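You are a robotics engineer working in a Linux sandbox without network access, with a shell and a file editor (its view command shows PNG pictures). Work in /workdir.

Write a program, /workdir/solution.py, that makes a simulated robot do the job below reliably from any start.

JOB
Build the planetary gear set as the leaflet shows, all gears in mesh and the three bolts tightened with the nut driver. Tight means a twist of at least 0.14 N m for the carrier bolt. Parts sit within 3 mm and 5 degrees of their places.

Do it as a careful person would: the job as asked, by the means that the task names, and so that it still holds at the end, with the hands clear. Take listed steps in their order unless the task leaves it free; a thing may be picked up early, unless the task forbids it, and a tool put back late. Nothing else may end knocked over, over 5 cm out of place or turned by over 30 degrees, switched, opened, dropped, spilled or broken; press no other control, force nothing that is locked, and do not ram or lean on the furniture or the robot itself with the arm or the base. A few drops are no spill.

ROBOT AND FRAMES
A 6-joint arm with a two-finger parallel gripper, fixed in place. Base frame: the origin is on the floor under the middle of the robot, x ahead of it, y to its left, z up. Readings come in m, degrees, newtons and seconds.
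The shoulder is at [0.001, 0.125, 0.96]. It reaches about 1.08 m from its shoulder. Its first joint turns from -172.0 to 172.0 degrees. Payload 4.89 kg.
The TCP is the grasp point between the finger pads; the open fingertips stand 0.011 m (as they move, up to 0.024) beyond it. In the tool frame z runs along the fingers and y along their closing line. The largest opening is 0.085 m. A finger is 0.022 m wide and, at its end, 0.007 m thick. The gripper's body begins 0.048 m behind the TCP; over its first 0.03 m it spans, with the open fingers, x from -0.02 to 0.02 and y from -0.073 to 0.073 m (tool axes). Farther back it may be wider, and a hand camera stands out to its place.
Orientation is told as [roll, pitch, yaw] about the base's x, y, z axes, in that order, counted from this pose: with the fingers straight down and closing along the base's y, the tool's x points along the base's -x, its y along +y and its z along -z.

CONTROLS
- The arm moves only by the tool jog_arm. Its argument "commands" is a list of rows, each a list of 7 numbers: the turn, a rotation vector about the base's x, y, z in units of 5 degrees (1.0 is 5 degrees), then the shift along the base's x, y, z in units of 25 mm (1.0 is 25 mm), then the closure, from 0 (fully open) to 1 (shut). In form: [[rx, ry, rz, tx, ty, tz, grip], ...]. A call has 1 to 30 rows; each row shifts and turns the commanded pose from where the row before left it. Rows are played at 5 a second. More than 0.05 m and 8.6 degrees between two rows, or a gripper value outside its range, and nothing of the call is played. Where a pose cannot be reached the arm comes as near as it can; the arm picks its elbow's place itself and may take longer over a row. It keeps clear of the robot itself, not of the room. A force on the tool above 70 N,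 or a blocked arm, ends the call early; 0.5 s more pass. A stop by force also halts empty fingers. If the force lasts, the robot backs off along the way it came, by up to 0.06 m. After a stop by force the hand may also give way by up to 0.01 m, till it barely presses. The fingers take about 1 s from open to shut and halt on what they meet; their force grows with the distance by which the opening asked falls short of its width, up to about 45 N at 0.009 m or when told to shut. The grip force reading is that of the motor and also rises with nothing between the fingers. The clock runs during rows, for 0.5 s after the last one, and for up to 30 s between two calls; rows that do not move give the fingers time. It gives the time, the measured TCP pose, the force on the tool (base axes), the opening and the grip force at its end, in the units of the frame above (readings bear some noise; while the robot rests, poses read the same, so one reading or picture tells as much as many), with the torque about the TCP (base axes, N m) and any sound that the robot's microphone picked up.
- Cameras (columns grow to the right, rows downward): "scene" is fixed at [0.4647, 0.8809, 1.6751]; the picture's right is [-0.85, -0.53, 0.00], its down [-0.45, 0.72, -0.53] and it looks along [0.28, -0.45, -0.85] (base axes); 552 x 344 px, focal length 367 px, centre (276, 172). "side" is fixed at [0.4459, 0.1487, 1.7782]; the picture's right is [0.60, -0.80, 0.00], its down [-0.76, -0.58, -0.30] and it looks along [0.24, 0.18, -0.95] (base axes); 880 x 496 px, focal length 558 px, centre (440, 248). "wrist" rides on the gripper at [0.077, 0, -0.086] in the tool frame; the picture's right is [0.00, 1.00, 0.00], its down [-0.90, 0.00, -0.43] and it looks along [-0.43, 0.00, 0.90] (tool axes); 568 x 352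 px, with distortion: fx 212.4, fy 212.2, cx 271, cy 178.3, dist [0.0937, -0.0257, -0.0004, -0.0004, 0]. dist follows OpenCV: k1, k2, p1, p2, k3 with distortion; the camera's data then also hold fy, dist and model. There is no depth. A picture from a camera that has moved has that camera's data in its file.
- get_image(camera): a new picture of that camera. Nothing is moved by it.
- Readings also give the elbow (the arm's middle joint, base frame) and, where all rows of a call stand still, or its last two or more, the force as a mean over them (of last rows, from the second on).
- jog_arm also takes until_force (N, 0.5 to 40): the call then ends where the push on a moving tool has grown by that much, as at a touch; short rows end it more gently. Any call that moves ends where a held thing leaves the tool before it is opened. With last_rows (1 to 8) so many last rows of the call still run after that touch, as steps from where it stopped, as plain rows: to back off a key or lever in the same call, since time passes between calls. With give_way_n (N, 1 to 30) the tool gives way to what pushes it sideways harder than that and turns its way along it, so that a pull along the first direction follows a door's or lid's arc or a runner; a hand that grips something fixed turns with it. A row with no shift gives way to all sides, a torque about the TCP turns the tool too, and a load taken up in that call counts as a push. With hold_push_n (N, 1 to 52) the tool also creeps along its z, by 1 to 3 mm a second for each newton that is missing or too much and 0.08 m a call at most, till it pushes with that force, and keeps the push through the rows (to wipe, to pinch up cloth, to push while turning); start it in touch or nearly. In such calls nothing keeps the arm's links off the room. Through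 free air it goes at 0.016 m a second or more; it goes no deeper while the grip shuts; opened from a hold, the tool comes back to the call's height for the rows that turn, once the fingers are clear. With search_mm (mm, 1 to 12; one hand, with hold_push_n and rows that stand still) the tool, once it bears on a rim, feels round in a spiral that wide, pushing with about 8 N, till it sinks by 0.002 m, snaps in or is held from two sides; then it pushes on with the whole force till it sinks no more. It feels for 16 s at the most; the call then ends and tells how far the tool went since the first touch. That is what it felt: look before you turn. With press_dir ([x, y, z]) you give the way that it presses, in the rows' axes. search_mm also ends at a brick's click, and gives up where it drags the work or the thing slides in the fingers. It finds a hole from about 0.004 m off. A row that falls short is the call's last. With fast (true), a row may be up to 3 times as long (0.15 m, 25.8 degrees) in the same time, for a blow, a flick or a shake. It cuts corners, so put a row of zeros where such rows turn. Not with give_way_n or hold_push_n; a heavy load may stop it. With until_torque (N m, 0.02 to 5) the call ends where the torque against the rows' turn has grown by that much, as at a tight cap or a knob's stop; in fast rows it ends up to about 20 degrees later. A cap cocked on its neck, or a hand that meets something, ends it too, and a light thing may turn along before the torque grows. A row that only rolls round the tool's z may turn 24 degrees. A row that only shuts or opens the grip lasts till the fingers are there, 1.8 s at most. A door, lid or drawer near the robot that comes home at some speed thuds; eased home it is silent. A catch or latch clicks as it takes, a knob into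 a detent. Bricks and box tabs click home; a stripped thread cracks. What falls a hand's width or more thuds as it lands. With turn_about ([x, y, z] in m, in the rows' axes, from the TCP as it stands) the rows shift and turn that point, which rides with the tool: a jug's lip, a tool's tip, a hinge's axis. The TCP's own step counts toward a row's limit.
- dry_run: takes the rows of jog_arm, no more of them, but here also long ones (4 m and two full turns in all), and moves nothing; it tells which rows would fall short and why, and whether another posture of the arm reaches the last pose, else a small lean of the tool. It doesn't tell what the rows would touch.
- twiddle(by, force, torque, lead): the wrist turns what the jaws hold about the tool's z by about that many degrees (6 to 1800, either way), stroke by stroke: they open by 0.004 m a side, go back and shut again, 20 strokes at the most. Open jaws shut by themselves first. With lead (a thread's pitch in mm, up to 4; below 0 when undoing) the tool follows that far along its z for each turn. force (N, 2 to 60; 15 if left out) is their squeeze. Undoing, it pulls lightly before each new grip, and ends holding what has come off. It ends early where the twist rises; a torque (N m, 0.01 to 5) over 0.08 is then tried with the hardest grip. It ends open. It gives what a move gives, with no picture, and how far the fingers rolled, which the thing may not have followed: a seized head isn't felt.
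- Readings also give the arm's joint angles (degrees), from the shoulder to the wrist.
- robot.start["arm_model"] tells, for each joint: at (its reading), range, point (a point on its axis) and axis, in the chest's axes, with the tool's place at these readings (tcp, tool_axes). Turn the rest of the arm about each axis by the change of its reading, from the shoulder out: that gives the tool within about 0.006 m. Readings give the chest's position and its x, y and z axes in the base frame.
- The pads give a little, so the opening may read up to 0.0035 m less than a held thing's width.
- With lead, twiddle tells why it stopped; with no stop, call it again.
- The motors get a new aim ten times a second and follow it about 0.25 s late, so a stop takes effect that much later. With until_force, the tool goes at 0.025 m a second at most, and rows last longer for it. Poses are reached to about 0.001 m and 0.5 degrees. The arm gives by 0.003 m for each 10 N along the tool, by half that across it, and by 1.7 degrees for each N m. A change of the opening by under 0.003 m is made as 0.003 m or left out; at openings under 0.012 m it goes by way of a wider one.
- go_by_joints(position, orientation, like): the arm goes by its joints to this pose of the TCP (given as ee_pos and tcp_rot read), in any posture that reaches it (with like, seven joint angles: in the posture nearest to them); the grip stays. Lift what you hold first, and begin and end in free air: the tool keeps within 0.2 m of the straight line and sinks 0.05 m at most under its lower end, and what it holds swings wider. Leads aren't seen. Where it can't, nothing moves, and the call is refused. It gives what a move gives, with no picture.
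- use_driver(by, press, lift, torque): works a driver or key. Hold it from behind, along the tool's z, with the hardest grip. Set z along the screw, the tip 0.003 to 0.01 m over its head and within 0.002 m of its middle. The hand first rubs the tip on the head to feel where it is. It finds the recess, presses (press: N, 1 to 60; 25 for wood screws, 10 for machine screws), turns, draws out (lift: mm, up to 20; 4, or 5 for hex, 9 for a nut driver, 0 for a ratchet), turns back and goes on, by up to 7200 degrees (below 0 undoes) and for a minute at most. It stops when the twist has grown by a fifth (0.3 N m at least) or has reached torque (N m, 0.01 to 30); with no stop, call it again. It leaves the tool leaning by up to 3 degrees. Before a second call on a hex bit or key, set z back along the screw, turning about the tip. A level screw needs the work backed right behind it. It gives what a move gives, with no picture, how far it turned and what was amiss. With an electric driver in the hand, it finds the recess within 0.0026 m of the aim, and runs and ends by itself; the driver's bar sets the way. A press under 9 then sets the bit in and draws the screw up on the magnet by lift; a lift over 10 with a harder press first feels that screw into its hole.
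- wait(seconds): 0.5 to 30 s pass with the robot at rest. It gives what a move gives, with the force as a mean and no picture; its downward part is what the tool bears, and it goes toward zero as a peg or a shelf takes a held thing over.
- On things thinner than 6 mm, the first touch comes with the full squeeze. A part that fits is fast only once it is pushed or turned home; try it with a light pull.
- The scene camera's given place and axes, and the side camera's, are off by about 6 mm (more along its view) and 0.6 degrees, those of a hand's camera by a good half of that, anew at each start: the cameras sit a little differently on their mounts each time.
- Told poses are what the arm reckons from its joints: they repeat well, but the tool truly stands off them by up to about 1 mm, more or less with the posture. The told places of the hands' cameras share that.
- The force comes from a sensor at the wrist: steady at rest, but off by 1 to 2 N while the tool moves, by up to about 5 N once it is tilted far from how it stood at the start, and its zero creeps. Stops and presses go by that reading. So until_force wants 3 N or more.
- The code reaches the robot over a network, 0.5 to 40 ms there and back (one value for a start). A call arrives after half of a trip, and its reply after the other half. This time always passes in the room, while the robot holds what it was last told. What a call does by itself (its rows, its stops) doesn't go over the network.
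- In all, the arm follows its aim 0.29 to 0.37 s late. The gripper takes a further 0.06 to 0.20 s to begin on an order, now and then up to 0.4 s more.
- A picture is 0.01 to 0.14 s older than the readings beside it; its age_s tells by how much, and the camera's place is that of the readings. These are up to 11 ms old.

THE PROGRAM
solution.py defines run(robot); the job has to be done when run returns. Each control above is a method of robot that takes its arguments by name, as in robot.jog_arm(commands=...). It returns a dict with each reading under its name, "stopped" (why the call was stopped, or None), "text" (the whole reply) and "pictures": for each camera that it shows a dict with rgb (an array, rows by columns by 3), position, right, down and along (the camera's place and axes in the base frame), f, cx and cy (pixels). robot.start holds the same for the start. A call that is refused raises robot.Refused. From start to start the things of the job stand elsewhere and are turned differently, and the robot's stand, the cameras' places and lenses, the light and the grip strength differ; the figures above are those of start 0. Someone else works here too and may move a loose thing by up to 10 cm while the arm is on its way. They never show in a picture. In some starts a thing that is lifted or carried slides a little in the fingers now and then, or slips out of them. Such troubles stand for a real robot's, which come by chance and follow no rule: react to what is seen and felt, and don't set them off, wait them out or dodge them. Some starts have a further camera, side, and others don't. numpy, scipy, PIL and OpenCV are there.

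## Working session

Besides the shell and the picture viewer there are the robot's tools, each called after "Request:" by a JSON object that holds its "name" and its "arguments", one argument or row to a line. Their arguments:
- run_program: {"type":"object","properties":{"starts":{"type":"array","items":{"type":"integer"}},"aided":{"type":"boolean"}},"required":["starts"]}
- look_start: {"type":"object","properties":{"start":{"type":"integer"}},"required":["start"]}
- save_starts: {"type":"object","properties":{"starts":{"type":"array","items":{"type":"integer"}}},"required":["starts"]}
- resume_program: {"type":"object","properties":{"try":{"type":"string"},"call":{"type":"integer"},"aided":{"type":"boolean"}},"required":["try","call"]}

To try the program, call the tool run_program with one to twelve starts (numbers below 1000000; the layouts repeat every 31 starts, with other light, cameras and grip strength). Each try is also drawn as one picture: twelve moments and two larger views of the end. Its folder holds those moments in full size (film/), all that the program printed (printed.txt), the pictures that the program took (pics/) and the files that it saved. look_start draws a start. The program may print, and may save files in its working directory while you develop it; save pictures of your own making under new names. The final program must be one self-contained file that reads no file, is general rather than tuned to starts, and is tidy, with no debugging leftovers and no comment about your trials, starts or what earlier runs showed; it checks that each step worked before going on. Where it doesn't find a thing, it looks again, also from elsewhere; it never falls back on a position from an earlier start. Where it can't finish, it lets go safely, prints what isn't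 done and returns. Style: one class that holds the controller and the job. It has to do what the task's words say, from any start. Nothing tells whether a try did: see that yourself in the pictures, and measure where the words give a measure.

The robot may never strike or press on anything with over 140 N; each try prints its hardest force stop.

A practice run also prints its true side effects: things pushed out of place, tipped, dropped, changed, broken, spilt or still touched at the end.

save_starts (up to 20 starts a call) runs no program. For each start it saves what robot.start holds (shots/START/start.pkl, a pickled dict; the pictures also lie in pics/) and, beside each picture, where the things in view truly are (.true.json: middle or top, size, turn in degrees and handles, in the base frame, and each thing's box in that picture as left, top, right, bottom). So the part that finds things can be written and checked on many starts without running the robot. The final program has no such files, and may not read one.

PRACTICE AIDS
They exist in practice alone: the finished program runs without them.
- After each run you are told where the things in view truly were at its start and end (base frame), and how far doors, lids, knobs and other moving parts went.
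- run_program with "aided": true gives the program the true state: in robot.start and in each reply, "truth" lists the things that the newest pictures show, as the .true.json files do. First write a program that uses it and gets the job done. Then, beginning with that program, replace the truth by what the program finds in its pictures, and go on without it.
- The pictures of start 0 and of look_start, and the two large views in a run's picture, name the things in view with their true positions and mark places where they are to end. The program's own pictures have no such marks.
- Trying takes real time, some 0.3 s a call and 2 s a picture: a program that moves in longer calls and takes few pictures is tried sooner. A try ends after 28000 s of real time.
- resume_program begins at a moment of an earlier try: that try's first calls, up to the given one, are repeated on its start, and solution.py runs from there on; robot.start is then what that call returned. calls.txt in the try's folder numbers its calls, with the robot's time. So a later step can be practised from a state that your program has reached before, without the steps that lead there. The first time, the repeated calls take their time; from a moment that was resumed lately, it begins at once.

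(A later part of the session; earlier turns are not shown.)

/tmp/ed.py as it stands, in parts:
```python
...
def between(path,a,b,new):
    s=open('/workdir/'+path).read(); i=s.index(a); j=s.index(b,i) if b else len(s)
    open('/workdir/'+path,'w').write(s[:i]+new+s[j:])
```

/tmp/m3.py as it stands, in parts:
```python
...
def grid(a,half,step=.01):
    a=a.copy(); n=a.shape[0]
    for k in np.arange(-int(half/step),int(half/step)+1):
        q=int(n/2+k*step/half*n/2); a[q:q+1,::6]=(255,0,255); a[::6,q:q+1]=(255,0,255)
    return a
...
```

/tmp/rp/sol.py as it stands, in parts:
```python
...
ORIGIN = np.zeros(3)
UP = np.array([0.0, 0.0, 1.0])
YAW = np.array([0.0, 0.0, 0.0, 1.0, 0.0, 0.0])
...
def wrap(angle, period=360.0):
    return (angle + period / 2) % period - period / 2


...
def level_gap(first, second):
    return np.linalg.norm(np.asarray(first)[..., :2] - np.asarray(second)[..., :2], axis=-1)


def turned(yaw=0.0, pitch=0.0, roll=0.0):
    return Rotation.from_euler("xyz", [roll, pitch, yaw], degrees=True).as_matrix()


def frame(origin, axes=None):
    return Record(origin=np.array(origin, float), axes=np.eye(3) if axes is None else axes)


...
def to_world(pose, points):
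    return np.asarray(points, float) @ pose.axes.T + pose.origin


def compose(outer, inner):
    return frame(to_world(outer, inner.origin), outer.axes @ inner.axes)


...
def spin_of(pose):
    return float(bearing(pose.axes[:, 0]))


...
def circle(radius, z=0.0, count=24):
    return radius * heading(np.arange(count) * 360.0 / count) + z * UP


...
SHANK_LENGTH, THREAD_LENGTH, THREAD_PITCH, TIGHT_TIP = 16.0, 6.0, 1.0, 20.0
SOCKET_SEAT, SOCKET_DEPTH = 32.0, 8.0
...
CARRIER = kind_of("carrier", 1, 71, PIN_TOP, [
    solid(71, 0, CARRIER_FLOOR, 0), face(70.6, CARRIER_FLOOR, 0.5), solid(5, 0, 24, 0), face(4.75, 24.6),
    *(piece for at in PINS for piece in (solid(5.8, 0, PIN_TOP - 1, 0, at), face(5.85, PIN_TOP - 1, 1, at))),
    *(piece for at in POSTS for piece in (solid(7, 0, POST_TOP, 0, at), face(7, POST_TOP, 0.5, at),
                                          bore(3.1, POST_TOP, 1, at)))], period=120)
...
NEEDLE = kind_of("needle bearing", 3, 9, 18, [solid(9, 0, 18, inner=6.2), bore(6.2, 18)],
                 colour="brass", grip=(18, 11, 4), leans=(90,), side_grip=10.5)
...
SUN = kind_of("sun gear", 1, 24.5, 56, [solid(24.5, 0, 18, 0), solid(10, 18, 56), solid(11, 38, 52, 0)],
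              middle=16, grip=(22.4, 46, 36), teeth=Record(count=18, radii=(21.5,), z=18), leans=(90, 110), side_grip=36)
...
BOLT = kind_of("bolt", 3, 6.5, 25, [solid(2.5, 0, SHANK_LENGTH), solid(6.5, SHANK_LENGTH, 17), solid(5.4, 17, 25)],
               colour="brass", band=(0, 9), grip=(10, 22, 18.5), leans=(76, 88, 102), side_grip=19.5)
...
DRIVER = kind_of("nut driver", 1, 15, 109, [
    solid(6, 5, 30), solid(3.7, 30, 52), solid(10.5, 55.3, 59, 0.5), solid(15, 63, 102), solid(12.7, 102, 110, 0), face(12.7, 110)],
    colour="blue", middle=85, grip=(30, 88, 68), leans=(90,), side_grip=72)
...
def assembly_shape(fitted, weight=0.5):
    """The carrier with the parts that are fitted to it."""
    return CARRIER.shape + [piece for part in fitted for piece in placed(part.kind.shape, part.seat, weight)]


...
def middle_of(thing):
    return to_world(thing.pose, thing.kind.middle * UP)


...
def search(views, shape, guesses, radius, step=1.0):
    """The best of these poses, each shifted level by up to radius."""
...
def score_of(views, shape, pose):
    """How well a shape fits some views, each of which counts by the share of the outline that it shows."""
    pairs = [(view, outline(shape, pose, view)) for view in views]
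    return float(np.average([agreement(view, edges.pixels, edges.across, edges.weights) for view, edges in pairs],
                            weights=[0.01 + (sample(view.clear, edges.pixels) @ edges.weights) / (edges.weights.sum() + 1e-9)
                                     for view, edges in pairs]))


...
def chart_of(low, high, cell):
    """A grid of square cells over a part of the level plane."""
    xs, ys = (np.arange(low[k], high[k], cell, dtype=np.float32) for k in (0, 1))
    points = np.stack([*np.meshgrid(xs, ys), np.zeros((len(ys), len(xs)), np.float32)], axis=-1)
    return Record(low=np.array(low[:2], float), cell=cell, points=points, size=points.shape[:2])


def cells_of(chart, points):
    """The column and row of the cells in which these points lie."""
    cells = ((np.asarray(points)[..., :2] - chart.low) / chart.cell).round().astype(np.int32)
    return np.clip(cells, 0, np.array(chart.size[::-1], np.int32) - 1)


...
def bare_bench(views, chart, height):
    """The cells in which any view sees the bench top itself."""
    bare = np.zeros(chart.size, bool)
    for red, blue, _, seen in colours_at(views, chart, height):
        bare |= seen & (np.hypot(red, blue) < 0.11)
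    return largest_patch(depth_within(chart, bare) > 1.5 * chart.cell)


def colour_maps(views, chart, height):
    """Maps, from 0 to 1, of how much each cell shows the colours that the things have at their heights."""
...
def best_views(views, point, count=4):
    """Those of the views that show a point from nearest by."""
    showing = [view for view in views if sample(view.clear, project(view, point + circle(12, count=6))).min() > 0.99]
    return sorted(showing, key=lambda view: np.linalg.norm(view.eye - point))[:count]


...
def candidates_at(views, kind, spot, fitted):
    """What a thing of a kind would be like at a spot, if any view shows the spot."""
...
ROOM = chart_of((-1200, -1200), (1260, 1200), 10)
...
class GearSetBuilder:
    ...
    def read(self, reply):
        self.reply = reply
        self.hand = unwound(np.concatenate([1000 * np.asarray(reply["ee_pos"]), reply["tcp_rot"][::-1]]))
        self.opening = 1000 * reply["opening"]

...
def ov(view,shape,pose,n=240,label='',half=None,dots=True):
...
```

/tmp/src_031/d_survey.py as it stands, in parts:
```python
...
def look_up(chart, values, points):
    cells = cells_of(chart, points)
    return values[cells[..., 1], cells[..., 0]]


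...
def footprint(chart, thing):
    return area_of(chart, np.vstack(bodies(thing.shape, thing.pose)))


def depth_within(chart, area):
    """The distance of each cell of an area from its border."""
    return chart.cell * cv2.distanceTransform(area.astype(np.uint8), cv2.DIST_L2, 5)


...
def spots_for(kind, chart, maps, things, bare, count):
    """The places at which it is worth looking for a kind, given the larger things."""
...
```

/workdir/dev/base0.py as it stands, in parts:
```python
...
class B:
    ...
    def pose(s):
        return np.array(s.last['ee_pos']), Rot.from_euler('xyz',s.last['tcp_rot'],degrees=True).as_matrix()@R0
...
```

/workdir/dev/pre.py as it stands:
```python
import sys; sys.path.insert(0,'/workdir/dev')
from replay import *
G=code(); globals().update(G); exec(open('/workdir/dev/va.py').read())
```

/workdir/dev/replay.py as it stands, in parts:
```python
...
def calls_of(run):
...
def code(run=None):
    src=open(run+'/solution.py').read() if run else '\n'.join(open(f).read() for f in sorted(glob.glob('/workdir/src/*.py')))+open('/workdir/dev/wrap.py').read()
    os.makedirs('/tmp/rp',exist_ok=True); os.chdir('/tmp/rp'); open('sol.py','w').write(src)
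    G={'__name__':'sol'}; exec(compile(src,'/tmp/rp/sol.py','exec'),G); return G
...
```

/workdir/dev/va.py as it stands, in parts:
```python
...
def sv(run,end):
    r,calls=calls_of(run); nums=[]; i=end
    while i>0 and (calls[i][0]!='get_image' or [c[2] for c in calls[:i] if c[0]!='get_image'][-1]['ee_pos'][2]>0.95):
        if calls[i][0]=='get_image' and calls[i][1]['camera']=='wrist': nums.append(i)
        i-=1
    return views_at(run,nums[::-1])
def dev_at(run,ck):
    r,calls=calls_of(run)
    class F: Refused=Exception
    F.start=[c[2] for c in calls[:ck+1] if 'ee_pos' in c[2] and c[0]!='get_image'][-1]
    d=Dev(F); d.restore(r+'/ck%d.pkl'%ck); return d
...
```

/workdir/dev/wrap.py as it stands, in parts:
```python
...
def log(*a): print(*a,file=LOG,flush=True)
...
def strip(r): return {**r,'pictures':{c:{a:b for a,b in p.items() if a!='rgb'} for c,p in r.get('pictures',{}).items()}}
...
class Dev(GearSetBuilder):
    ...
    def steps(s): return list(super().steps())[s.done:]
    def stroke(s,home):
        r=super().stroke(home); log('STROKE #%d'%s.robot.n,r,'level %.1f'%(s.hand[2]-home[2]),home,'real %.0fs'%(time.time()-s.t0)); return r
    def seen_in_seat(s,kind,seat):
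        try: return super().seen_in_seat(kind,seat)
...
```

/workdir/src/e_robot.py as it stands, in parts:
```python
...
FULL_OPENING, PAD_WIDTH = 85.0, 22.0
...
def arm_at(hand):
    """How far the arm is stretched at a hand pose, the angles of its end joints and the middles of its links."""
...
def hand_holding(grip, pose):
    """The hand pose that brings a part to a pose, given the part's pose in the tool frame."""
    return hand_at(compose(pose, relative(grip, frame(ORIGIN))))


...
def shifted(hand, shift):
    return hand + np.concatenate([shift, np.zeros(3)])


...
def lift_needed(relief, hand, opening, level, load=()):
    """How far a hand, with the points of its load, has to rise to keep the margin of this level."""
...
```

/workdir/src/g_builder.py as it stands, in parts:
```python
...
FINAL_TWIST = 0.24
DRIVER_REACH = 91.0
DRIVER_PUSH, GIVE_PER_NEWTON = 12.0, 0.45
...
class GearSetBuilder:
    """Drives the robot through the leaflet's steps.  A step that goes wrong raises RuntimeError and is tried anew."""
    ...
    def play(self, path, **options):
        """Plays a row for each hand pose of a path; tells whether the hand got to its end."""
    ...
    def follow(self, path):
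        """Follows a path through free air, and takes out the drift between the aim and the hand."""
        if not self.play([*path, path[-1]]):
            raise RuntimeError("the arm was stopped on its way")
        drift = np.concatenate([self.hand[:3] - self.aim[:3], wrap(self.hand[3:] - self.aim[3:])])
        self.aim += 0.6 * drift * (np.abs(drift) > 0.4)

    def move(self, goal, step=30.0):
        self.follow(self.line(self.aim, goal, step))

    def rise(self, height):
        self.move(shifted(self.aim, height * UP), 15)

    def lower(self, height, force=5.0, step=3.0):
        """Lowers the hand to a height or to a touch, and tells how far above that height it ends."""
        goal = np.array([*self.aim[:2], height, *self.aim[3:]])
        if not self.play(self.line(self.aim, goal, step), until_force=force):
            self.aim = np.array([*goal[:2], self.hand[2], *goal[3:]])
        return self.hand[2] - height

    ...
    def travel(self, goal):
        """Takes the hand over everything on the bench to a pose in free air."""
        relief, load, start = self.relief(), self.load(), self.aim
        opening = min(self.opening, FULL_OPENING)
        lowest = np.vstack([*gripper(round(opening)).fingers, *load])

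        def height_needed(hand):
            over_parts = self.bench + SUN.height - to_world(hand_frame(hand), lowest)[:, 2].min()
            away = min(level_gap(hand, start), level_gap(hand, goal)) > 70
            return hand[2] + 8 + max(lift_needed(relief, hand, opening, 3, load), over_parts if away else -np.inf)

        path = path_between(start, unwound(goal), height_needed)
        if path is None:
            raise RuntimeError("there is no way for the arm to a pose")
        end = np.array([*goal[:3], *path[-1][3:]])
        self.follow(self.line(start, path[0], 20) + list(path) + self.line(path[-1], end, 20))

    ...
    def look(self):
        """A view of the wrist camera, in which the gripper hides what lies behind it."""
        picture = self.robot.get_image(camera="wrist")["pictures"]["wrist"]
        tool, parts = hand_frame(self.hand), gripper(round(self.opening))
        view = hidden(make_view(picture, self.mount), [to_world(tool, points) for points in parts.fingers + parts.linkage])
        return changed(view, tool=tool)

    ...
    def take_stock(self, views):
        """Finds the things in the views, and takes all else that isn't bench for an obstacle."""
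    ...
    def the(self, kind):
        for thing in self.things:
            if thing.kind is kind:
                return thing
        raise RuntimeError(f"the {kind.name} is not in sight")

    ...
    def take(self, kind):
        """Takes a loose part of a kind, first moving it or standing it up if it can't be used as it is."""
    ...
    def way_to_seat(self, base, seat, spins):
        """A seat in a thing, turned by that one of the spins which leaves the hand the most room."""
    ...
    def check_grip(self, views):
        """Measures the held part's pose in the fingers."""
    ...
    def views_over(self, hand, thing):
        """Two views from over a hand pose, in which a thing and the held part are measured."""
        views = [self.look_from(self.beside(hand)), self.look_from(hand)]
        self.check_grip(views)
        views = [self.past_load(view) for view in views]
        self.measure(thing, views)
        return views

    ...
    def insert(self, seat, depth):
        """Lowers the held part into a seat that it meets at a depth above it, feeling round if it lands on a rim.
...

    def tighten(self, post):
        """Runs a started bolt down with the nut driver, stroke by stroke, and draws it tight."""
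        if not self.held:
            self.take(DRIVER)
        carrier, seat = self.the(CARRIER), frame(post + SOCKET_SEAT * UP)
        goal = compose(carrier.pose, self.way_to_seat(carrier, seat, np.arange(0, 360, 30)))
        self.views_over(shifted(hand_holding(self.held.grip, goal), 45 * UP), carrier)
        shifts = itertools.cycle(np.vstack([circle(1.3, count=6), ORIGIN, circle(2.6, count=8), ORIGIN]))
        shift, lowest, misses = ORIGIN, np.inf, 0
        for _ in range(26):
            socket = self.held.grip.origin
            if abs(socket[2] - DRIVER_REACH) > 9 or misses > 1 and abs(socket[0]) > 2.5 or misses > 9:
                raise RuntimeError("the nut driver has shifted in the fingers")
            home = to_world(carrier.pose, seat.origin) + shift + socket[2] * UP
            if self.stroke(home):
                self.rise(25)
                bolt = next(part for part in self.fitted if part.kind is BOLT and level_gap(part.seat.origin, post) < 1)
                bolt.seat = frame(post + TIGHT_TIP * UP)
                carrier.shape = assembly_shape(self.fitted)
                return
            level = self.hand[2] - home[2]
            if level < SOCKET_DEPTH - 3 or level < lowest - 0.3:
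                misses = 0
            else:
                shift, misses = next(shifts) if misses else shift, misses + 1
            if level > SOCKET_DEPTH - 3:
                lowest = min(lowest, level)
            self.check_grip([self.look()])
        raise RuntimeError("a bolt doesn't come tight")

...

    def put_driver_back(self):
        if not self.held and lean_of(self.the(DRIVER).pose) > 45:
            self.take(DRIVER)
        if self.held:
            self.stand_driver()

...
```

```bash
cd /workdir; grep '^STOCK' runs/032_start220/log.txt runs/031_start14/log.txt | sed -E 's/.*(STOCK #[0-9]+ [0-9]+ views).*(sun gear[^;]*);.*/\1 \2/' | cut -c1-200; sed -n '1,400p' src/d_survey.py | sed '/^def poses_near/,/^def find_block/d'
```

```text
STOCK #35 16 views sun gear 0.53 [484 565 759] L0
STOCK #47 16 views sun gear 0.56 [484 574 755] L0
STOCK #230 17 views sun gear 0.59 [472 959 764] L110
STOCK #326 17 views sun gear 0.56 [484 573 757] L0
STOCK #28 13 views sun gear 0.42 [527 793 756] L0
STOCK #40 13 views sun gear 0.47 [524 799 757] L0
STOCK #201 15 views sun gear 0.34 [929 688 763] L92
STOCK #311 15 views sun gear 0.36 [525 800 756] L0
runs/031_start14/log.txt:STOCK #525 15 views; wooden block 0.81 [591 630 754] L0; carrier plate 0.83 [700 200 749] L0; carrier 0.72 [674 384 757] L0; nut driver 0.75 [645  30 824] L0; driver's stand 0
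runs/031_start14/log.txt:STOCK #832 15 views; wooden block 0.80 [590 630 754] L0; carrier 0.56 [674 385 757] L0; nut driver 0.75 [644  30 824] L0; driver's stand 0.31 [645  30 752] L0; thrust bearing 

# ---------------------------------------------------------------- the bench from above

def chart_of(low, high, cell):
    """A grid of square cells over a part of the level plane."""
    xs, ys = (np.arange(low[k], high[k], cell, dtype=np.float32) for k in (0, 1))
    points = np.stack([*np.meshgrid(xs, ys), np.zeros((len(ys), len(xs)), np.float32)], axis=-1)
    return Record(low=np.array(low[:2], float), cell=cell, points=points, size=points.shape[:2])


def cells_of(chart, points):
    """The column and row of the cells in which these points lie."""
    cells = ((np.asarray(points)[..., :2] - chart.low) / chart.cell).round().astype(np.int32)
    return np.clip(cells, 0, np.array(chart.size[::-1], np.int32) - 1)


def look_up(chart, values, points):
    cells = cells_of(chart, points)
    return values[cells[..., 1], cells[..., 0]]


def area_of(chart, points):
    """The cells within the convex outline of some points."""
    cells = ((points[:, :2] - chart.low) / chart.cell).round().astype(np.int32)
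    return cv2.fillConvexPoly(np.zeros(chart.size, np.uint8), cv2.convexHull(cells), 1) > 0


def footprint(chart, thing):
    return area_of(chart, np.vstack(bodies(thing.shape, thing.pose)))


def depth_within(chart, area):
    """The distance of each cell of an area from its border."""
    return chart.cell * cv2.distanceTransform(area.astype(np.uint8), cv2.DIST_L2, 5)


def largest_patch(area):
    labels, count = ndimage.label(area)
    if count == 0:
        return area
    return labels == 1 + np.bincount(labels.ravel())[1:].argmax()


def colours_at(views, chart, height):
    """For each view, the colour ratios and the light of a level plane, and the cells that it sees well."""
    points = chart.points + np.float32(height * UP)
    for view in views:
        pixels = project(view, points).astype(np.float32)
        layers = cv2.remap(np.dstack([view.red, view.blue, view.light, view.clear]), pixels, None, cv2.INTER_LINEAR)
        seen = (layers[..., 3] > 0.99) & (level_gap(points, view.eye) < 1.4 * (view.eye[2] - height))
        yield layers[..., 0], layers[..., 1], layers[..., 2], seen


def bare_bench(views, chart, height):
    """The cells in which any view sees the bench top itself."""
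    bare = np.zeros(chart.size, bool)
    for red, blue, _, seen in colours_at(views, chart, height):
        bare |= seen & (np.hypot(red, blue) < 0.11)
    return largest_patch(depth_within(chart, bare) > 1.5 * chart.cell)


def colour_maps(views, chart, height):
    """Maps, from 0 to 1, of how much each cell shows the colours that the things have at their heights."""
    tests = dict(steel=lambda red, blue, light: np.minimum(np.hypot(red, blue) / 0.25, (0.55 - red) / 0.15),
                 wood=lambda red, blue, light: (red - 0.35) / 0.15,
                 brass=lambda red, blue, light: (-blue - 0.355 * red) / 0.25,
                 bronze=lambda red, blue, light: (red - 0.62) / 0.15,
                 dark=lambda red, blue, light: -light / 0.8,
                 blue=lambda red, blue, light: (blue - red - 0.4) / 0.3)
    layers = {}
    for lift, names in ((8, ("steel", "wood")), (12, ("brass", "bronze", "dark")), (20, ("brass", "dark", "blue")), (85, ("blue",))):
        sums, count = np.zeros((len(names), *chart.size), np.float32), np.full(chart.size, 0.01, np.float32)
        for red, blue, light, seen in colours_at(views, chart, height + lift):
            bench = seen & (np.hypot(red, blue) < 0.11)
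            light = light - (np.median(light[bench]) if bench.any() else 0)
            sums += [seen * np.clip(tests[name](red, blue, light), 0, 1) for name in names]
            count += seen
        layers.update({(name, lift): layer for name, layer in zip(names, sums / count)})
    return dict(steel=layers["steel", 8], wood=layers["wood", 8], bronze=layers["bronze", 12], dark=layers["dark", 12],
                brass=np.maximum(layers["brass", 12], 0.6 * layers["steel", 8]),
                brass_on_wood=np.maximum(layers["brass", 20], layers["dark", 20]),
                blue=np.maximum(layers["blue", 20], layers["blue", 85]))


def likely_spots(chart, colour, band, count):
    """The places where a colour fills a band of radii and not what lies round that band."""
    ticks = np.arange(-int((band[1] + 10) / chart.cell), int((band[1] + 10) / chart.cell) + 1) * chart.cell
    radii = np.hypot(*np.meshgrid(ticks, ticks))
    inside = (radii >= band[0]) & (radii <= band[1])
    around = (radii >= band[0] - 20) & (radii <= band[1] + 10) & (np.abs(radii - np.clip(radii, *band)) > 4)
    response = cv2.filter2D(colour, -1, (inside / inside.sum() - around / around.sum()).astype(np.float32))
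    spots = []
    while len(spots) < count and response.max() > 0.06:
        spots.append(chart.points[np.unravel_index(response.argmax(), chart.size)].astype(float))
        response[level_gap(chart.points, spots[-1]) < band[1] + 8] = 0
    return spots


def best_views(views, point, count=4):
    """Those of the views that show a point from nearest by."""
    showing = [view for view in views if sample(view.clear, project(view, point + circle(12, count=6))).min() > 0.99]
    return sorted(showing, key=lambda view: np.linalg.norm(view.eye - point))[:count]


def recognise(views, kind, shape, guesses, radius):
    """The thing of a kind that fits the views best near some guessed poses."""
    views = suited(views, kind)
    pose = search(views, shape, guesses, radius, max(1.25, radius / 12))
    lean = 8 if 45 < lean_of(pose) < 135 else 0
    pose = refine(views, shape, pose, (3, 3, 1.5, lean, lean, 8 if kind.period or lean else 0))
    return thing_of(kind, shape, pose, score_of(views, shape, pose), checked=False)


def recognise_small(views, kind, spot, radius, guesses=()):
    """The needle bearing or bolt that fits the views best near a spot.

    The head of a lying bolt can pass for a bolt that stands on its tip, so that is the last resort.
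    """
    found = recognise(views, kind, kind.shape, [*resting_poses(kind, spot), *guesses], radius)
    if kind is BOLT and found.score < 0.36:
        on_tip = recognise(views, kind, kind.shape, [frame(spot)], radius)
        return on_tip if on_tip.score > found.score + 0.2 else found
    return found


def recognise_fallen(views, kind, spot, radius):
    """The thing of a kind that fits the views best as lying on others near a spot of the bench."""
    shape = SUN_FROM_SIDE if kind is SUN else [piece for piece in kind.shape if not piece.middle.any()]
    pose = search(views, shape, fallen_poses(kind, spot), radius, radius / 10)
    for _ in range(2):
        pose = refine(views, shape, pose, (3, 3, 4, 8, 8, 8), to_world(pose, kind.grip[1] * UP))
    possible = kind.leans or lean_of(pose) < 50
    return thing_of(kind, shape, pose, score_of(views, shape, pose) if possible else 0, checked=False, fallen=True)


    patch = largest_patch(wood > 0.5)
    if patch.sum() * chart.cell ** 2 < 8000:
        return []
    middle, size, angle = cv2.minAreaRect(chart.points[patch][:, :2].astype(np.float32))
    spot = np.array([*middle, bench])
    guesses = [frame(spot, turned(angle + 90 * (size[0] < size[1]) + turn)) for turn in (0, 180)]
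    return [recognise(best_views(views, spot), BLOCK, BLOCK.shape, guesses, 8)]


def spots_for(kind, chart, maps, things, bare, count):
    """The places at which it is worth looking for a kind, given the larger things."""
    standing = [thing.pose.origin * [1, 1, 0] for thing in things if thing.kind is DRIVER and lean_of(thing.pose) < 45]
    if kind is STAND and standing:
        return standing
    if kind.colour != "brass":
        return likely_spots(chart, maps[kind.colour], kind.band, count + 4)
    known = np.any([bare, *(footprint(chart, thing) for thing in things)], axis=0)
    enclosed = depth_within(chart, depth_within(chart, ~known) < 25) > 29
    spots = likely_spots(chart, maps["brass"] * enclosed, kind.band, count + 3)
    for block in (thing for thing in things if thing.kind is BLOCK):
        spots += likely_spots(chart, maps["brass_on_wood"] * footprint(chart, block), kind.band, 3)
    return spots


def candidates_at(views, kind, spot, fitted):
    """What a thing of a kind would be like at a spot, if any view shows the spot."""
    views = best_views(views, spot + kind.height / 2 * UP)
    shape, guesses = kind.shape, resting_poses(kind, spot)
    if not views:
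        return []
    if kind is DRIVER:
        lying = changed(recognise(views, kind, DRIVER_HANDLE, guesses[1:], 11), shape=shape)
        return [recognise(views, kind, DRIVER_HANDLE, guesses[:1], 11), recognise(views, kind, shape, poses_near(lying), 5)]
    if kind is SUN:
        return [recognise(views, kind, shape, guesses[:1], 11), recognise(views, kind, SUN_FROM_SIDE, guesses[1:], 14)]
    if kind.colour == "brass":
        return [recognise_small(views, kind, spot, 11)]
    if kind is CARRIER and fitted:
        shape = assembly_shape(fitted)
        guesses = [frame(spot, turned(fitted[-1].carrier_spin + turn)) for turn in range(-60, 60, 6)]
    return [recognise(views, kind, shape, guesses, 8)]


def racked_bolt(block, hole):
    """A bolt that hangs by its head in a hole of the block's rack."""
    pose = compose(block.pose, frame(hole + (RACK_TOP - SHANK_LENGTH) * UP))
    return thing_of(BOLT, BOLT_HEAD, pose)


def found_again(views, things):
    """Those of the things that some view shows, each fitted anew near its place."""
    showing = [(thing, best_views(views, middle_of(thing))) for thing in things if not thing.fallen]
    return [recognise(views, thing.kind, thing.shape, [thing.pose], 4) for thing, views in showing if views]


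def find_things(views, chart, bench, bare, known, fitted, held):
    """The things on the bench, other than the fitted and held parts; known ones are also sought where they were."""
    def missing(kind):
        return kind.count - sum(part.kind is kind for part in (*things, *fitted, *held))

    maps = colour_maps(views, chart, bench)
    things = find_block(views, chart, maps["wood"], bench)
    racked = [racked_bolt(block, hole) for block in things for hole in RACK_HOLES]
    things += [bolt for bolt in found_again(views, racked) if bolt.score > 0.35]
    for group in ((CARRIER, RING, PLATE), (DRIVER,), (STAND,), (SUN, PLANET, THRUST), (WASHER,), (NEEDLE, BOLT)):
        count, candidates = sum(map(missing, group)), []
        if group[0] is WASHER:
            tall = [points for thing in things if thing.kind in (SUN, DRIVER) for points in bodies(thing.shape, thing.pose)]
            views = [hidden(view, tall) for view in views]
        for kind in filter(missing, group):
            for spot in spots_for(kind, chart, maps, things, bare, count):
                candidates += candidates_at(views, kind, spot + floor_at(spot, bench, things) * UP, fitted)
            candidates += found_again(views, [thing for thing in known if thing.kind is kind])
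        for thing in sorted(candidates, key=lambda thing: -thing.score):
            spare = 2 * (thing.kind.colour == "brass")
            if missing(thing.kind) + spare > 0 and credible(thing, chart, bare) and not any(overlap(thing, other) for other in things):
                things.append(thing)
                gaps = level_gap(chart.points, middle_of(thing))
                for colour in maps.values():
                    colour[(gaps < thing.kind.radius + 5) & (gaps > thing.kind.band[0] - 8)] = 0
    return things


def find_fallen(views, chart, free, kind, place):
    """What looks most like a part that has slipped out over a place of the bench and lies on other things.

    Only the likeliest of the free spots that show the part's colour are tried.
    """
    colour = colour_maps(views, chart, place[2])[kind.colour] * free
    spots = place + corners(range(-140, 141, 28), range(-140, 141, 28), (0,))
    shares = look_up(chart, colour, spots[:, None] + circle(sum(kind.band) / 2)).mean(axis=1)
    spots = spots[shares > 0.2][np.argsort((level_gap(spots, place) - 150 * shares)[shares > 0.2])]
    best = thing_of(kind, kind.shape, frame(place), 0)
    for spot in spots[:4 if kind is DRIVER else 12 if kind is SUN else 28]:
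        showing = best_views(views, spot + 30 * UP, 3)
        if showing and best.score < 0.6:
            best = max(best, recognise_fallen(showing, kind, spot, 20), key=lambda thing: thing.score)
    return best


def credible(thing, chart, bare):
    """Whether a candidate fits well enough; large blue things can pass for a driver, but have no bench round them."""
    if thing.kind is DRIVER and look_up(chart, bare, middle_of(thing) + circle(48)).mean() < 0.7:
        return thing.score > 0.44
    return thing.score > (0.15 if thing.kind in (CARRIER, STAND) else 0.22)


def overlap(thing, other):
    """Whether two things would take up the same room."""
    gap = level_gap(middle_of(thing), middle_of(other))
    if other.kind is BLOCK:
        return thing.kind.radius > 20 and gap < BLOCK.radius
    if thing.kind is STAND and other.kind is DRIVER or other.kind is RING and gap + thing.kind.radius < RING.band[0]:
        return False
    return gap < 0.85 * (thing.kind.radius + other.kind.radius) + 12 * (thing.score < 0.3)
```

```bash
cd /workdir; cat > /tmp/t.py <<'E'
exec(open('/workdir/dev/pre.py').read())
ims=[]
for run,n,true,false in (('032_start220',230,(484,573),(472,959)),('031_start14',201,(525,800),(929,688))):
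    V=sv(run,n)
    for xy in (true,false):
        spot=np.array([*xy,739.5]); c=candidates_at(V,SUN,spot,[]); print(run,xy,[(round(t.score,2),middle_of(t).round()) for t in c],len(best_views(V,spot+28*UP,20)))
        t=max(c,key=lambda t:t.score); B=best_views(V,spot+28*UP)
        row=[ov(v,t.shape,t.pose,label='%.2f'%score_of([v],t.shape,t.pose),half=45) for v in B]
        ims+=row+[row[0]*0]*(4-len(row))
grid(ims,8)
E
python3 /tmp/t.py; grep -h '^STOCK #230' runs/032_start220/log.txt | cut -c1-900
```

```text
032_start220 (484, 573) [(0.58, array([484., 573., 756.])), (0.19, array([480., 560., 762.]))] 4
032_start220 (472, 959) [] 0
STOCK #230 17 views; wooden block 0.82 [590 480 755] L0; carrier plate 0.86 [744 467 750] L0; ring gear 0.75 [715  68 756] L0; carrier 0.71 [782 262 758] L0; nut driver 0.74 [ 772 -104  825] L0; driver's stand 0.33 [ 772 -105  752] L0; thrust bearing 0.88 [500 187 744] L0; planet gear 0.82 [593 -68 749] L0; planet gear 0.80 [495 294 748] L0; planet gear 0.77 [ 521 -205  749] L0; sun gear 0.59 [472 959 764] L110; bolt 0.51 [624 244 747] L79; bolt 0.43 [698 653 748] L88; bolt 0.38 [778 621 747] L80; bolt 0.25 [541 443 756] L104Traceback (most recent call last):
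  File "/tmp/t.py", line 7, in <module>
    t=max(c,key=lambda t:t.score); B=best_views(V,spot+28*UP)
ValueError: max() iterable argument is empty
```

View /tmp/o.png

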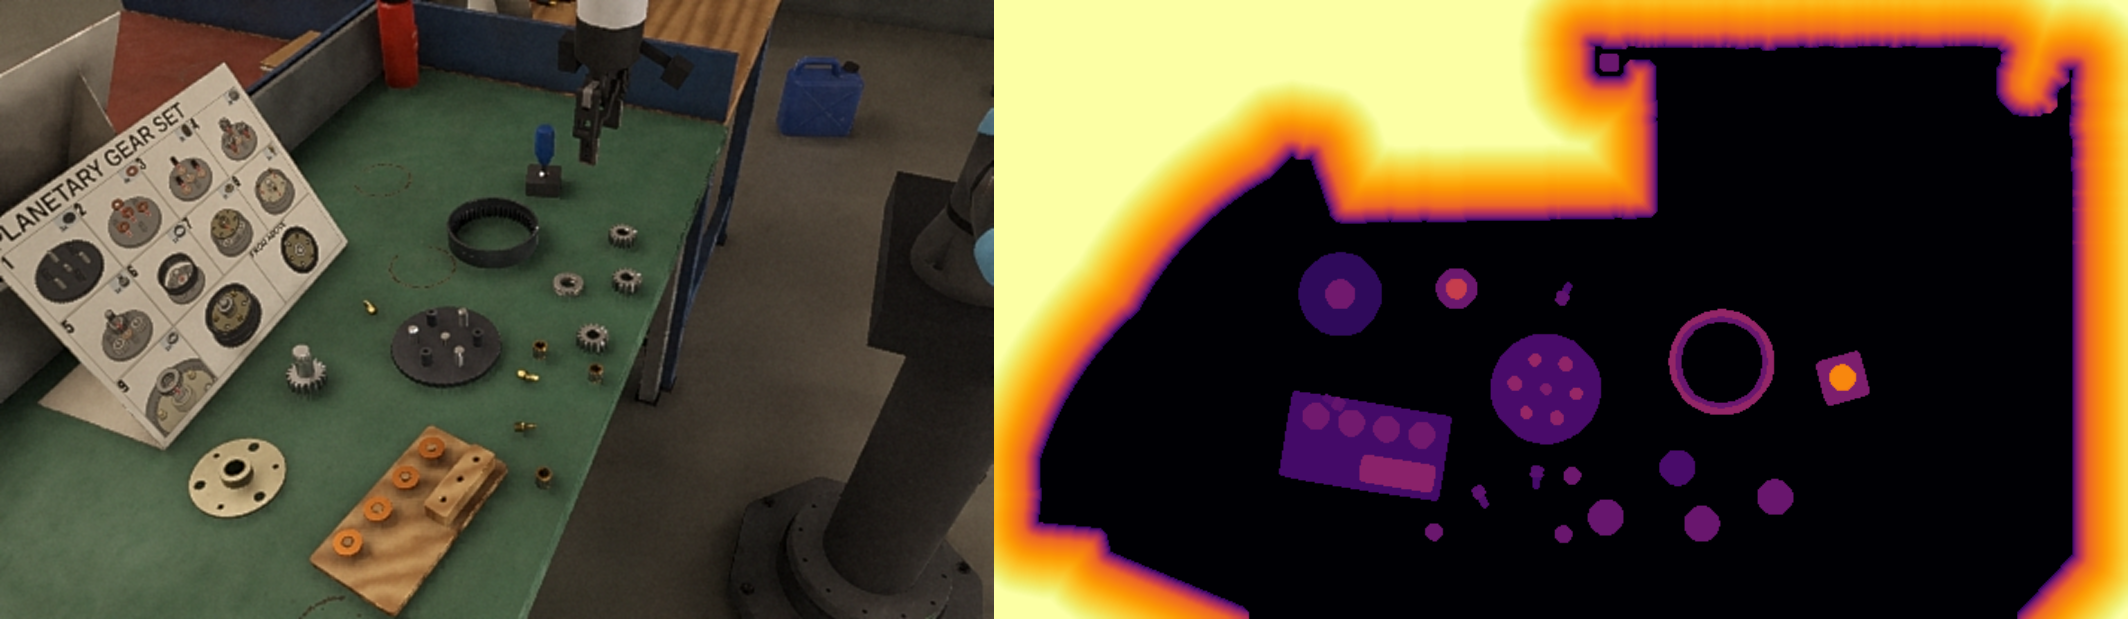

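```bash
cd /workdir; cat > /tmp/t.py <<'E'
exec(open('/workdir/dev/pre.py').read())
ims=[]
for run,n,true,false in (('032_start220',230,(484,573),(472,950)),('031_start14',201,(525,800),(929,688))):
    V=sv(run,n)
    for xy in (true,false):
        spot=np.array([*xy,739.5]); c=candidates_at(V,SUN,spot,[]); print(run,xy,[(round(t.score,2),middle_of(t).round()) for t in c],len(best_views(V,spot+28*UP,20)))
        if not c: continue
        t=max(c,key=lambda t:t.score); B=best_views(V,spot+28*UP)
        row=[ov(v,t.shape,t.pose,label='%.2f'%score_of([v],t.shape,t.pose),half=45) for v in B]
        ims+=row+[row[0]*0]*(4-len(row))
grid(ims,8)
E
python3 /tmp/t.py
```

```text
032_start220 (484, 573) [(0.58, array([484., 573., 756.])), (0.19, array([480., 560., 762.]))] 4
032_start220 (472, 950) [] 0
031_start14 (525, 800) [(0.28, array([525., 800., 756.])), (0.28, array([525., 789., 762.]))] 2
031_start14 (929, 688) [(0.23, array([920., 683., 755.])), (0.45, array([919., 680., 763.]))] 1
```

View /tmp/o.png

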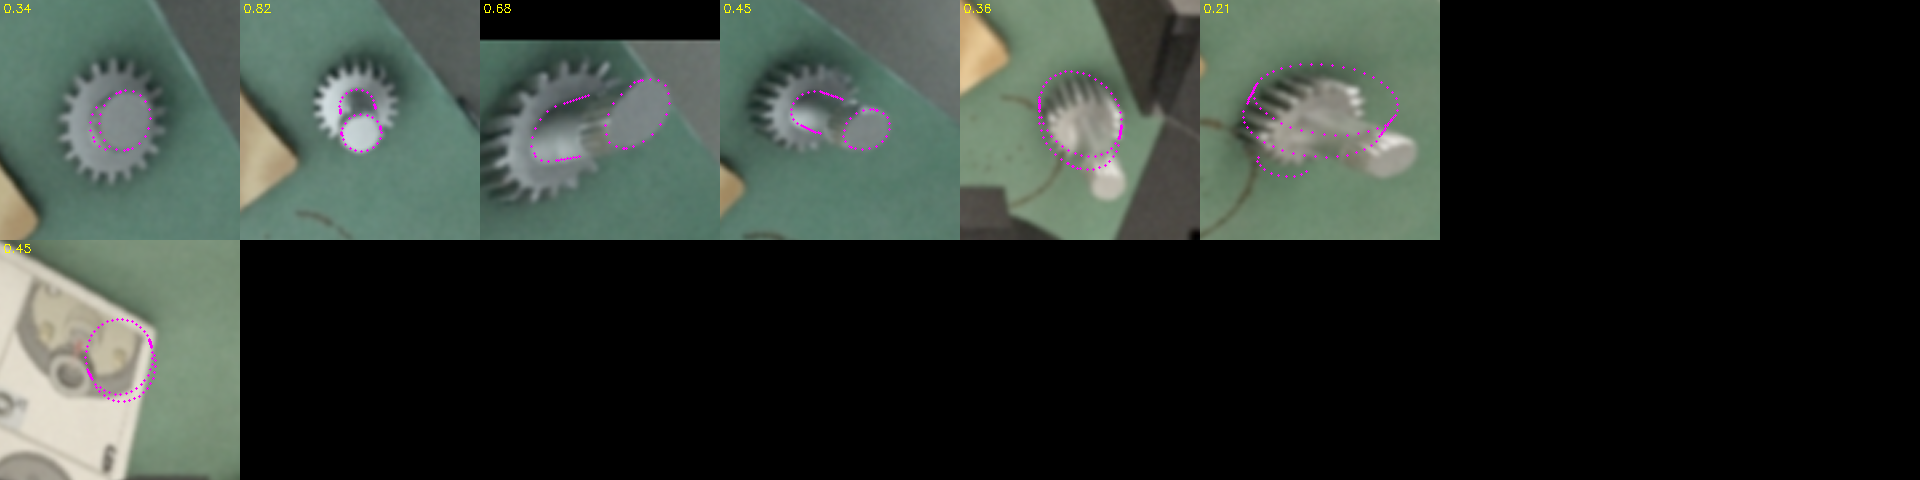

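```bash
cd /workdir; cat > /tmp/e.py <<'E'
import sys; sys.path.insert(0,'dev'); from ed import *
f='src/d_survey.py'
sub(f,'''def spots_for(kind, chart, maps, things, bare, count):
    """The places at which it is worth looking for a kind, given the larger things."""''','''def spots_for(kind, chart, maps, things, ground, count):
    """The places at which it is worth looking for a kind, given the larger things and the ground on which it may lie."""''')
sub(f,'''    known = np.any([bare, *(footprint(chart, thing) for thing in things)], axis=0)
    enclosed = depth_within(chart, depth_within(chart, ~known) < 25) > 29
''','''    enclosed = depth_within(chart, depth_within(chart, ~ground) < 25) > 29
''')
sub(f,'''        return kind.count - sum(part.kind is kind for part in (*things, *fitted, *held))

''','''        return kind.count - sum(part.kind is kind for part in (*things, *fitted, *held))

    def merit(thing):
        """Unlike clutter and the leaflet's drawings, a real part has ground all round it."""
        return thing.score + 0.3 * look_up(chart, ground, middle_of(thing) + circle(thing.kind.radius + 20)).mean()

''')
sub(f,'''        count, candidates = sum(map(missing, group)), []
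''','''        count, candidates = sum(map(missing, group)), []
        ground = np.any([bare, *(footprint(chart, thing) for thing in things)], axis=0)
''')
sub(f,"spots_for(kind, chart, maps, things, bare, count):\n                candidates","spots_for(kind, chart, maps, things, ground, count):\n                candidates")
sub(f,"sorted(candidates, key=lambda thing: -thing.score):","sorted(candidates, key=merit, reverse=True):")
f='src/g_builder.py'
sub(f,'''            return hand[2] + 8 + max(lift_needed(relief, hand, opening, 3, load), over_parts if away else -np.inf)''',
'''            return hand[2] + margin + max(lift_needed(relief, hand, opening, 3, load), over_parts if away else -np.inf)''')
sub(f,'''        opening = min(self.opening, FULL_OPENING)
        lowest''','''        opening, margin = min(self.opening, FULL_OPENING), 18 if load else 8
        lowest''')
between(f,'    def tighten(self, post):','    def put_driver_back(self):','''    def aim_driver(self, post):
        """Brings the nut driver over the bolt in a post, and gives the place of its socket when that bolt is tight.

        From that height the carrier's spin shows poorly, so a small change in it is mostly disregarded.
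        """
        carrier, seat = self.the(CARRIER), frame(post + SOCKET_SEAT * UP)
        goal, spin = compose(carrier.pose, self.way_to_seat(carrier, seat, np.arange(0, 360, 30))), spin_of(carrier.pose)
        self.views_over(shifted(hand_holding(self.held.grip, goal), 45 * UP), carrier)
        change = wrap(spin_of(carrier.pose) - spin)
        carrier.pose.axes = turned(spin + (change / 4 if abs(change) < 3 else change))
        return to_world(carrier.pose, seat.origin)

    def tighten(self, post):
        """Runs a started bolt down with the nut driver, stroke by stroke, and draws it tight."""
        if not self.held:
            self.take(DRIVER)
        seat = self.aim_driver(post)
        shifts = itertools.cycle(np.vstack([circle(1.3, count=6), ORIGIN, circle(2.6, count=8), ORIGIN]))
        shift, lowest, misses = ORIGIN, np.inf, 0
        for _ in range(26):
            socket = self.held.grip.origin
            if abs(socket[2] - DRIVER_REACH) > 9 or misses > 2 and abs(socket[0]) > 2.5 or misses > 9:
                raise RuntimeError("the nut driver has shifted in the fingers")
            home = seat + shift + socket[2] * UP
            rest = self.wind_back(home)
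            resisted = self.stroke()
            if resisted and self.draw_tight(rest):
                self.rise(25)
                bolt = next(part for part in self.fitted if part.kind is BOLT and level_gap(part.seat.origin, post) < 1)
                bolt.seat = frame(post + TIGHT_TIP * UP)
                self.the(CARRIER).shape = assembly_shape(self.fitted)
                return
            level = self.hand[2] - home[2]
            if level < SOCKET_DEPTH - 3 or level < lowest - 0.3 and not resisted:
                misses = 0
            else:
                shift, misses = next(shifts) if misses else shift, misses + 1
            if level > SOCKET_DEPTH - 3:
                lowest = min(lowest, level)
            self.check_grip([self.look()])
        raise RuntimeError("a bolt doesn't come tight")

    def wind_back(self, home):
        """Lifts the driver off the bolt and winds the wrist back; gives the twist that the sensor reads in free air.

        home is the place of the hand when the socket sits on the tight bolt.
        """
        height = min(self.hand[2] + SOCKET_DEPTH + 3, home[2] + SOCKET_DEPTH + THREAD_LENGTH + 3)
        self.move(np.array([*home[:2], height, self.aim[3], 0, 0]))
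        wound = arm_at(self.aim).swing + 162
        self.follow([self.aim + turn * YAW for turn in np.linspace(0, wound - self.aim[3], 17)[1:]])
        return self.reply["moment"][2]

    def stroke(self):
        """Presses the driver on the bolt and turns it as far as the wrist goes; tells whether it met resistance."""
        if self.play([self.aim - turn * YAW for turn in range(10, 301, 10)], hold_push_n=DRIVER_PUSH, until_torque=0.1):
            self.aim[2] = self.hand[2] - GIVE_PER_NEWTON * DRIVER_PUSH
            return False
        return True

    def draw_tight(self, rest):
        """Turns on in small steps; tells whether the bolt bears the final twist."""
        self.lower(self.hand[2] - SOCKET_DEPTH, 6)
        for _ in range(int(min(170 - arm_at(self.aim).twist, 36) / 3)):
            self.play([self.aim - 3 * YAW] * 3)
            if self.reply["moment"][2] - rest > FINAL_TWIST:
                self.move(self.aim + 3 * YAW)
                return True
        return False

''')
sub('dev/wrap.py','''    def stroke(s,home):
        r=super().stroke(home); log('STROKE #%d'%s.robot.n,r,'level %.1f'%(s.hand[2]-home[2]),home,'real %.0fs'%(time.time()-s.t0)); return r
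''','''    def wind_back(s,home):
        s.home=home; return super().wind_back(home)
    def stroke(s):
        r=super().stroke(); log('STROKE #%d'%s.robot.n,r,'level %.1f'%(s.hand[2]-s.home[2]),s.home,'real %.0fs'%(time.time()-s.t0)); return r
    def draw_tight(s,rest):
        r=super().draw_tight(rest); log('TIGHT #%d'%s.robot.n,r,'level %.1f'%(s.hand[2]-s.home[2])); return r
''')
E
python3 /tmp/e.py; grep -c 'def put_driver_back' src/g_builder.py; cat > dev/stock.py <<'E'
import sys,re
RUNS=sys.argv[1:]
exec(open('/workdir/dev/pre.py').read())
for run in RUNS:
    r,calls=calls_of(run); L=[l for l in open(r+'/log.txt') if l.startswith('STOCK')][1:]
    cks=sorted(int(f.split('ck')[-1][:-4]) for f in glob.glob(r+'/ck*.pkl'))
    for i,l in enumerate(L):
        n=int(re.search(r'#(\d+)',l).group(1)); d=dev_at(run,max([c for c in cks if c<=n])); d.held=None
        if i==0: d.things=[]; n=int(re.search(r'STOCK #(\d+)',open(r+'/log.txt').read()).group(1))
        GearSetBuilder.take_stock(d,sv(run,n))
        new=[(t.kind.name,t.score,middle_of(t)) for t in d.things]
        old=[(m[0].strip(),float(m[1]),np.array(m[2].split(),float)) for m in re.findall(r'; ([a-z\' ]+) (-?\d\.\d+) \[(.*?)\]',l)]
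        only=lambda A,B:[(a[0],round(a[1],2),a[2].round().astype(int).tolist()) for a in A if not any(a[0]==b[0] and level_gap(a[2],b[2])<8 for b in B)]
        print(run,n,'LOST',only(old,new),'NEW',only(new,old),flush=True)
    for c in calls:
        for p in c[2]['pictures'].values(): p.pop('rgb',None)
E
python3 dev/stock.py 032_start220 031_start14 032_start124 032_start225 032_start227 > /tmp/a.log 2>&1 & python3 dev/stock.py 031_start154 032_start219 032_start224 032_start226 032_start228 > /tmp/b.log 2>&1; wait; cat /tmp/a.log /tmp/b.log
```

```text
1
032_start220 35 LOST [('bolt', 0.3, [541, 425, 760]), ('needle bearing', 0.29, [927, 128, 750]), ('needle bearing', 0.25, [560, 381, 751])] NEW []
032_start220 230 LOST [('sun gear', 0.59, [472, 959, 764])] NEW [('sun gear', 0.58, [484, 573, 756])]
032_start220 326 LOST [('bolt', 0.29, [540, 425, 759])] NEW [('bolt', 0.28, [542, 447, 757])]
031_start14 28 LOST [('needle bearing', 0.3, [1108, 284, 748])] NEW []
031_start14 201 LOST [('sun gear', 0.34, [929, 688, 763])] NEW [('sun gear', 0.28, [524, 801, 755])]
031_start14 311 LOST [] NEW []
031_start14 525 LOST [] NEW []
031_start14 832 LOST [] NEW []
032_start124 27 LOST [('needle bearing', 0.27, [987, -378, 749])] NEW [('bolt', 0.26, [980, -362, 744])]
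032_start124 695 LOST [] NEW []
032_start124 860 LOST [] NEW []
032_start225 34 LOST [] NEW []
032_start227 34 LOST [('needle bearing', 0.55, [875, 502, 749])] NEW []
031_start154 33 LOST [('needle bearing', 0.28, [959, 69, 749])] NEW []
031_start154 527 LOST [] NEW []
031_start154 667 LOST [('bolt', 0.28, [688, 665, 749])] NEW [('bolt', 0.27, [659, 675, 751])]
032_start219 35 LOST [] NEW []
032_start219 188 LOST [] NEW []
032_start224 34 LOST [('needle bearing', 0.23, [1105, 264, 748])] NEW []
032_start226 34 LOST [('needle bearing', 0.27, [957, 155, 747])] NEW []
032_start226 579 LOST [] NEW []
032_start228 35 LOST [('bolt', 0.22, [1167, 56, 748])] NEW []
```

```bash
cd /workdir; cat > /tmp/t.py <<'E'
exec(open('/workdir/dev/pre.py').read())
run='032_start227'; d=dev_at(run,46); V=sv(run,34); d.things=[]
bench = ROOM.points[d.bench_seen]; chart = chart_of(bench.min(axis=0) - 80, bench.max(axis=0) + 80, 2.0)
bare=bare_bench(V,chart,d.bench); maps=colour_maps(V,chart,d.bench)
GearSetBuilder.take_stock(d,V)
big=[t for t in d.things if t.kind.colour!='brass']
ground=np.any([bare,*(footprint(chart,t) for t in big)],axis=0)
enclosed = depth_within(chart, depth_within(chart, ~ground) < 25) > 29
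print([(t.kind.name,round(t.score,2),middle_of(t).round()) for t in d.things if t.kind.colour=='brass'])
p=np.array([875,503,0.]); print(look_up(chart,enclosed,p),look_up(chart,maps['brass'],p))
im=np.dstack([enclosed*90,bare*90,maps['brass']*255]).astype(np.uint8); cv2.circle(im,tuple(map(int,cells_of(chart,p))),12,(255,255,255),1)
cv2.imwrite('/tmp/o.png',cv2.resize(np.ascontiguousarray(im.transpose(1,0,2)[::-1,::-1]),None,fx=1.6,fy=1.6))
E
python3 /tmp/t.py
```

```text
[('needle bearing', 0.81, array([532., 368., 749.])), ('needle bearing', 0.59, array([551., 530., 750.])), ('bolt', 0.48, array([695., 438., 745.])), ('bolt', 0.5, array([517., 523., 746.])), ('bolt', 0.47, array([726., 387., 745.])), ('bolt', 0.29, array([667., 646., 751.])), ('needle bearing', 0.22, array([618., 702., 755.]))]
True 0.55186445
```

View /tmp/o.png

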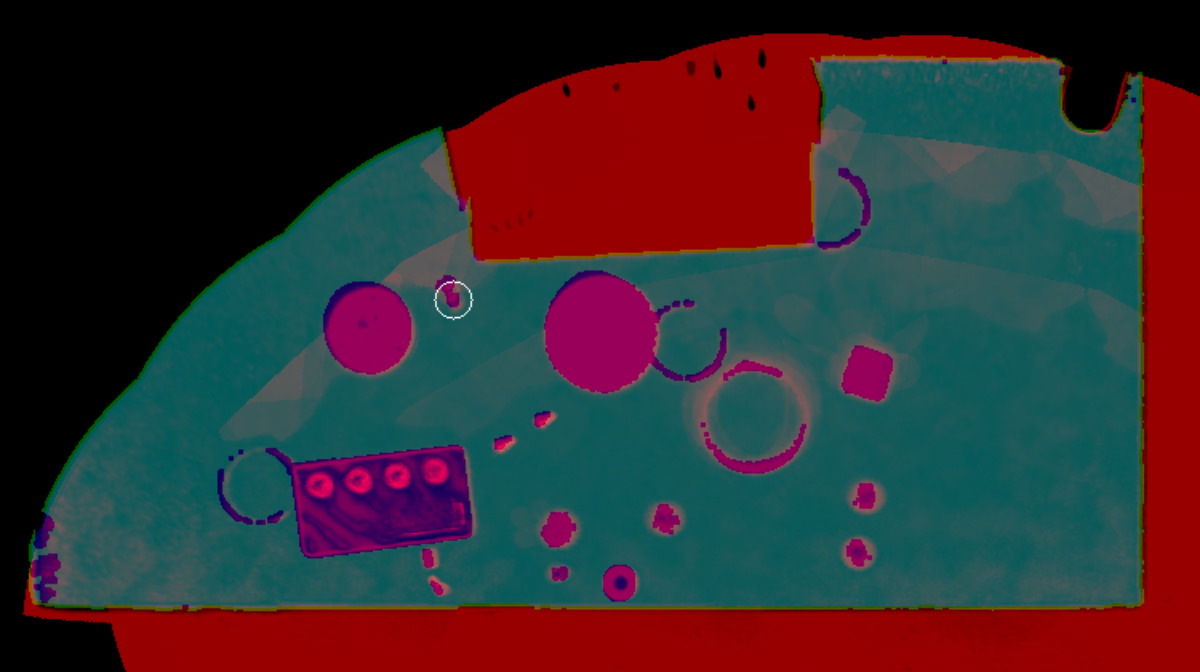

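```bash
cd /workdir; cat > /tmp/t.py <<'E'
exec(open('/workdir/dev/pre.py').read())
run='032_start227'; d=dev_at(run,46); V=sv(run,34); d.things=[]
ca=G['candidates_at']
def c2(views,kind,spot,fitted):
    r=ca(views,kind,spot,fitted)
    if kind is NEEDLE: print(spot,len(best_views(views,spot+9*UP)),[(round(t.score,2),middle_of(t).round()) for t in r])
    return r
G['candidates_at']=c2
GearSetBuilder.take_stock(d,V)
E
python3 /tmp/t.py
```

```text
[692.   440.   739.12] 4 [(0.26, array([696., 439., 748.]))]
[722.   390.   739.12] 4 [(0.24, array([721., 385., 747.]))]
[550.   530.   739.12] 4 [(0.59, array([551., 530., 750.]))]
[514.   518.   739.12] 4 [(0.16, array([510., 517., 748.]))]
[532.   370.   739.12] 4 [(0.81, array([532., 368., 749.]))]
[668.   642.   748.12] 4 [(0.26, array([680., 646., 753.]))]
[898.   578.   739.12] 3 [(0.21, array([894., 584., 748.]))]
[620.   690.   748.12] 4 [(0.22, array([618., 702., 755.]))]
[626.   638.   748.12] 4 [(0.15, array([631., 635., 758.]))]
[578.   540.   748.12] 4 [(0.14, array([574., 532., 755.]))]
[578.   558.   748.12] 4 [(0.14, array([577., 567., 757.]))]
[580.   522.   748.12] 4 [(0.15, array([574., 532., 755.]))]
```

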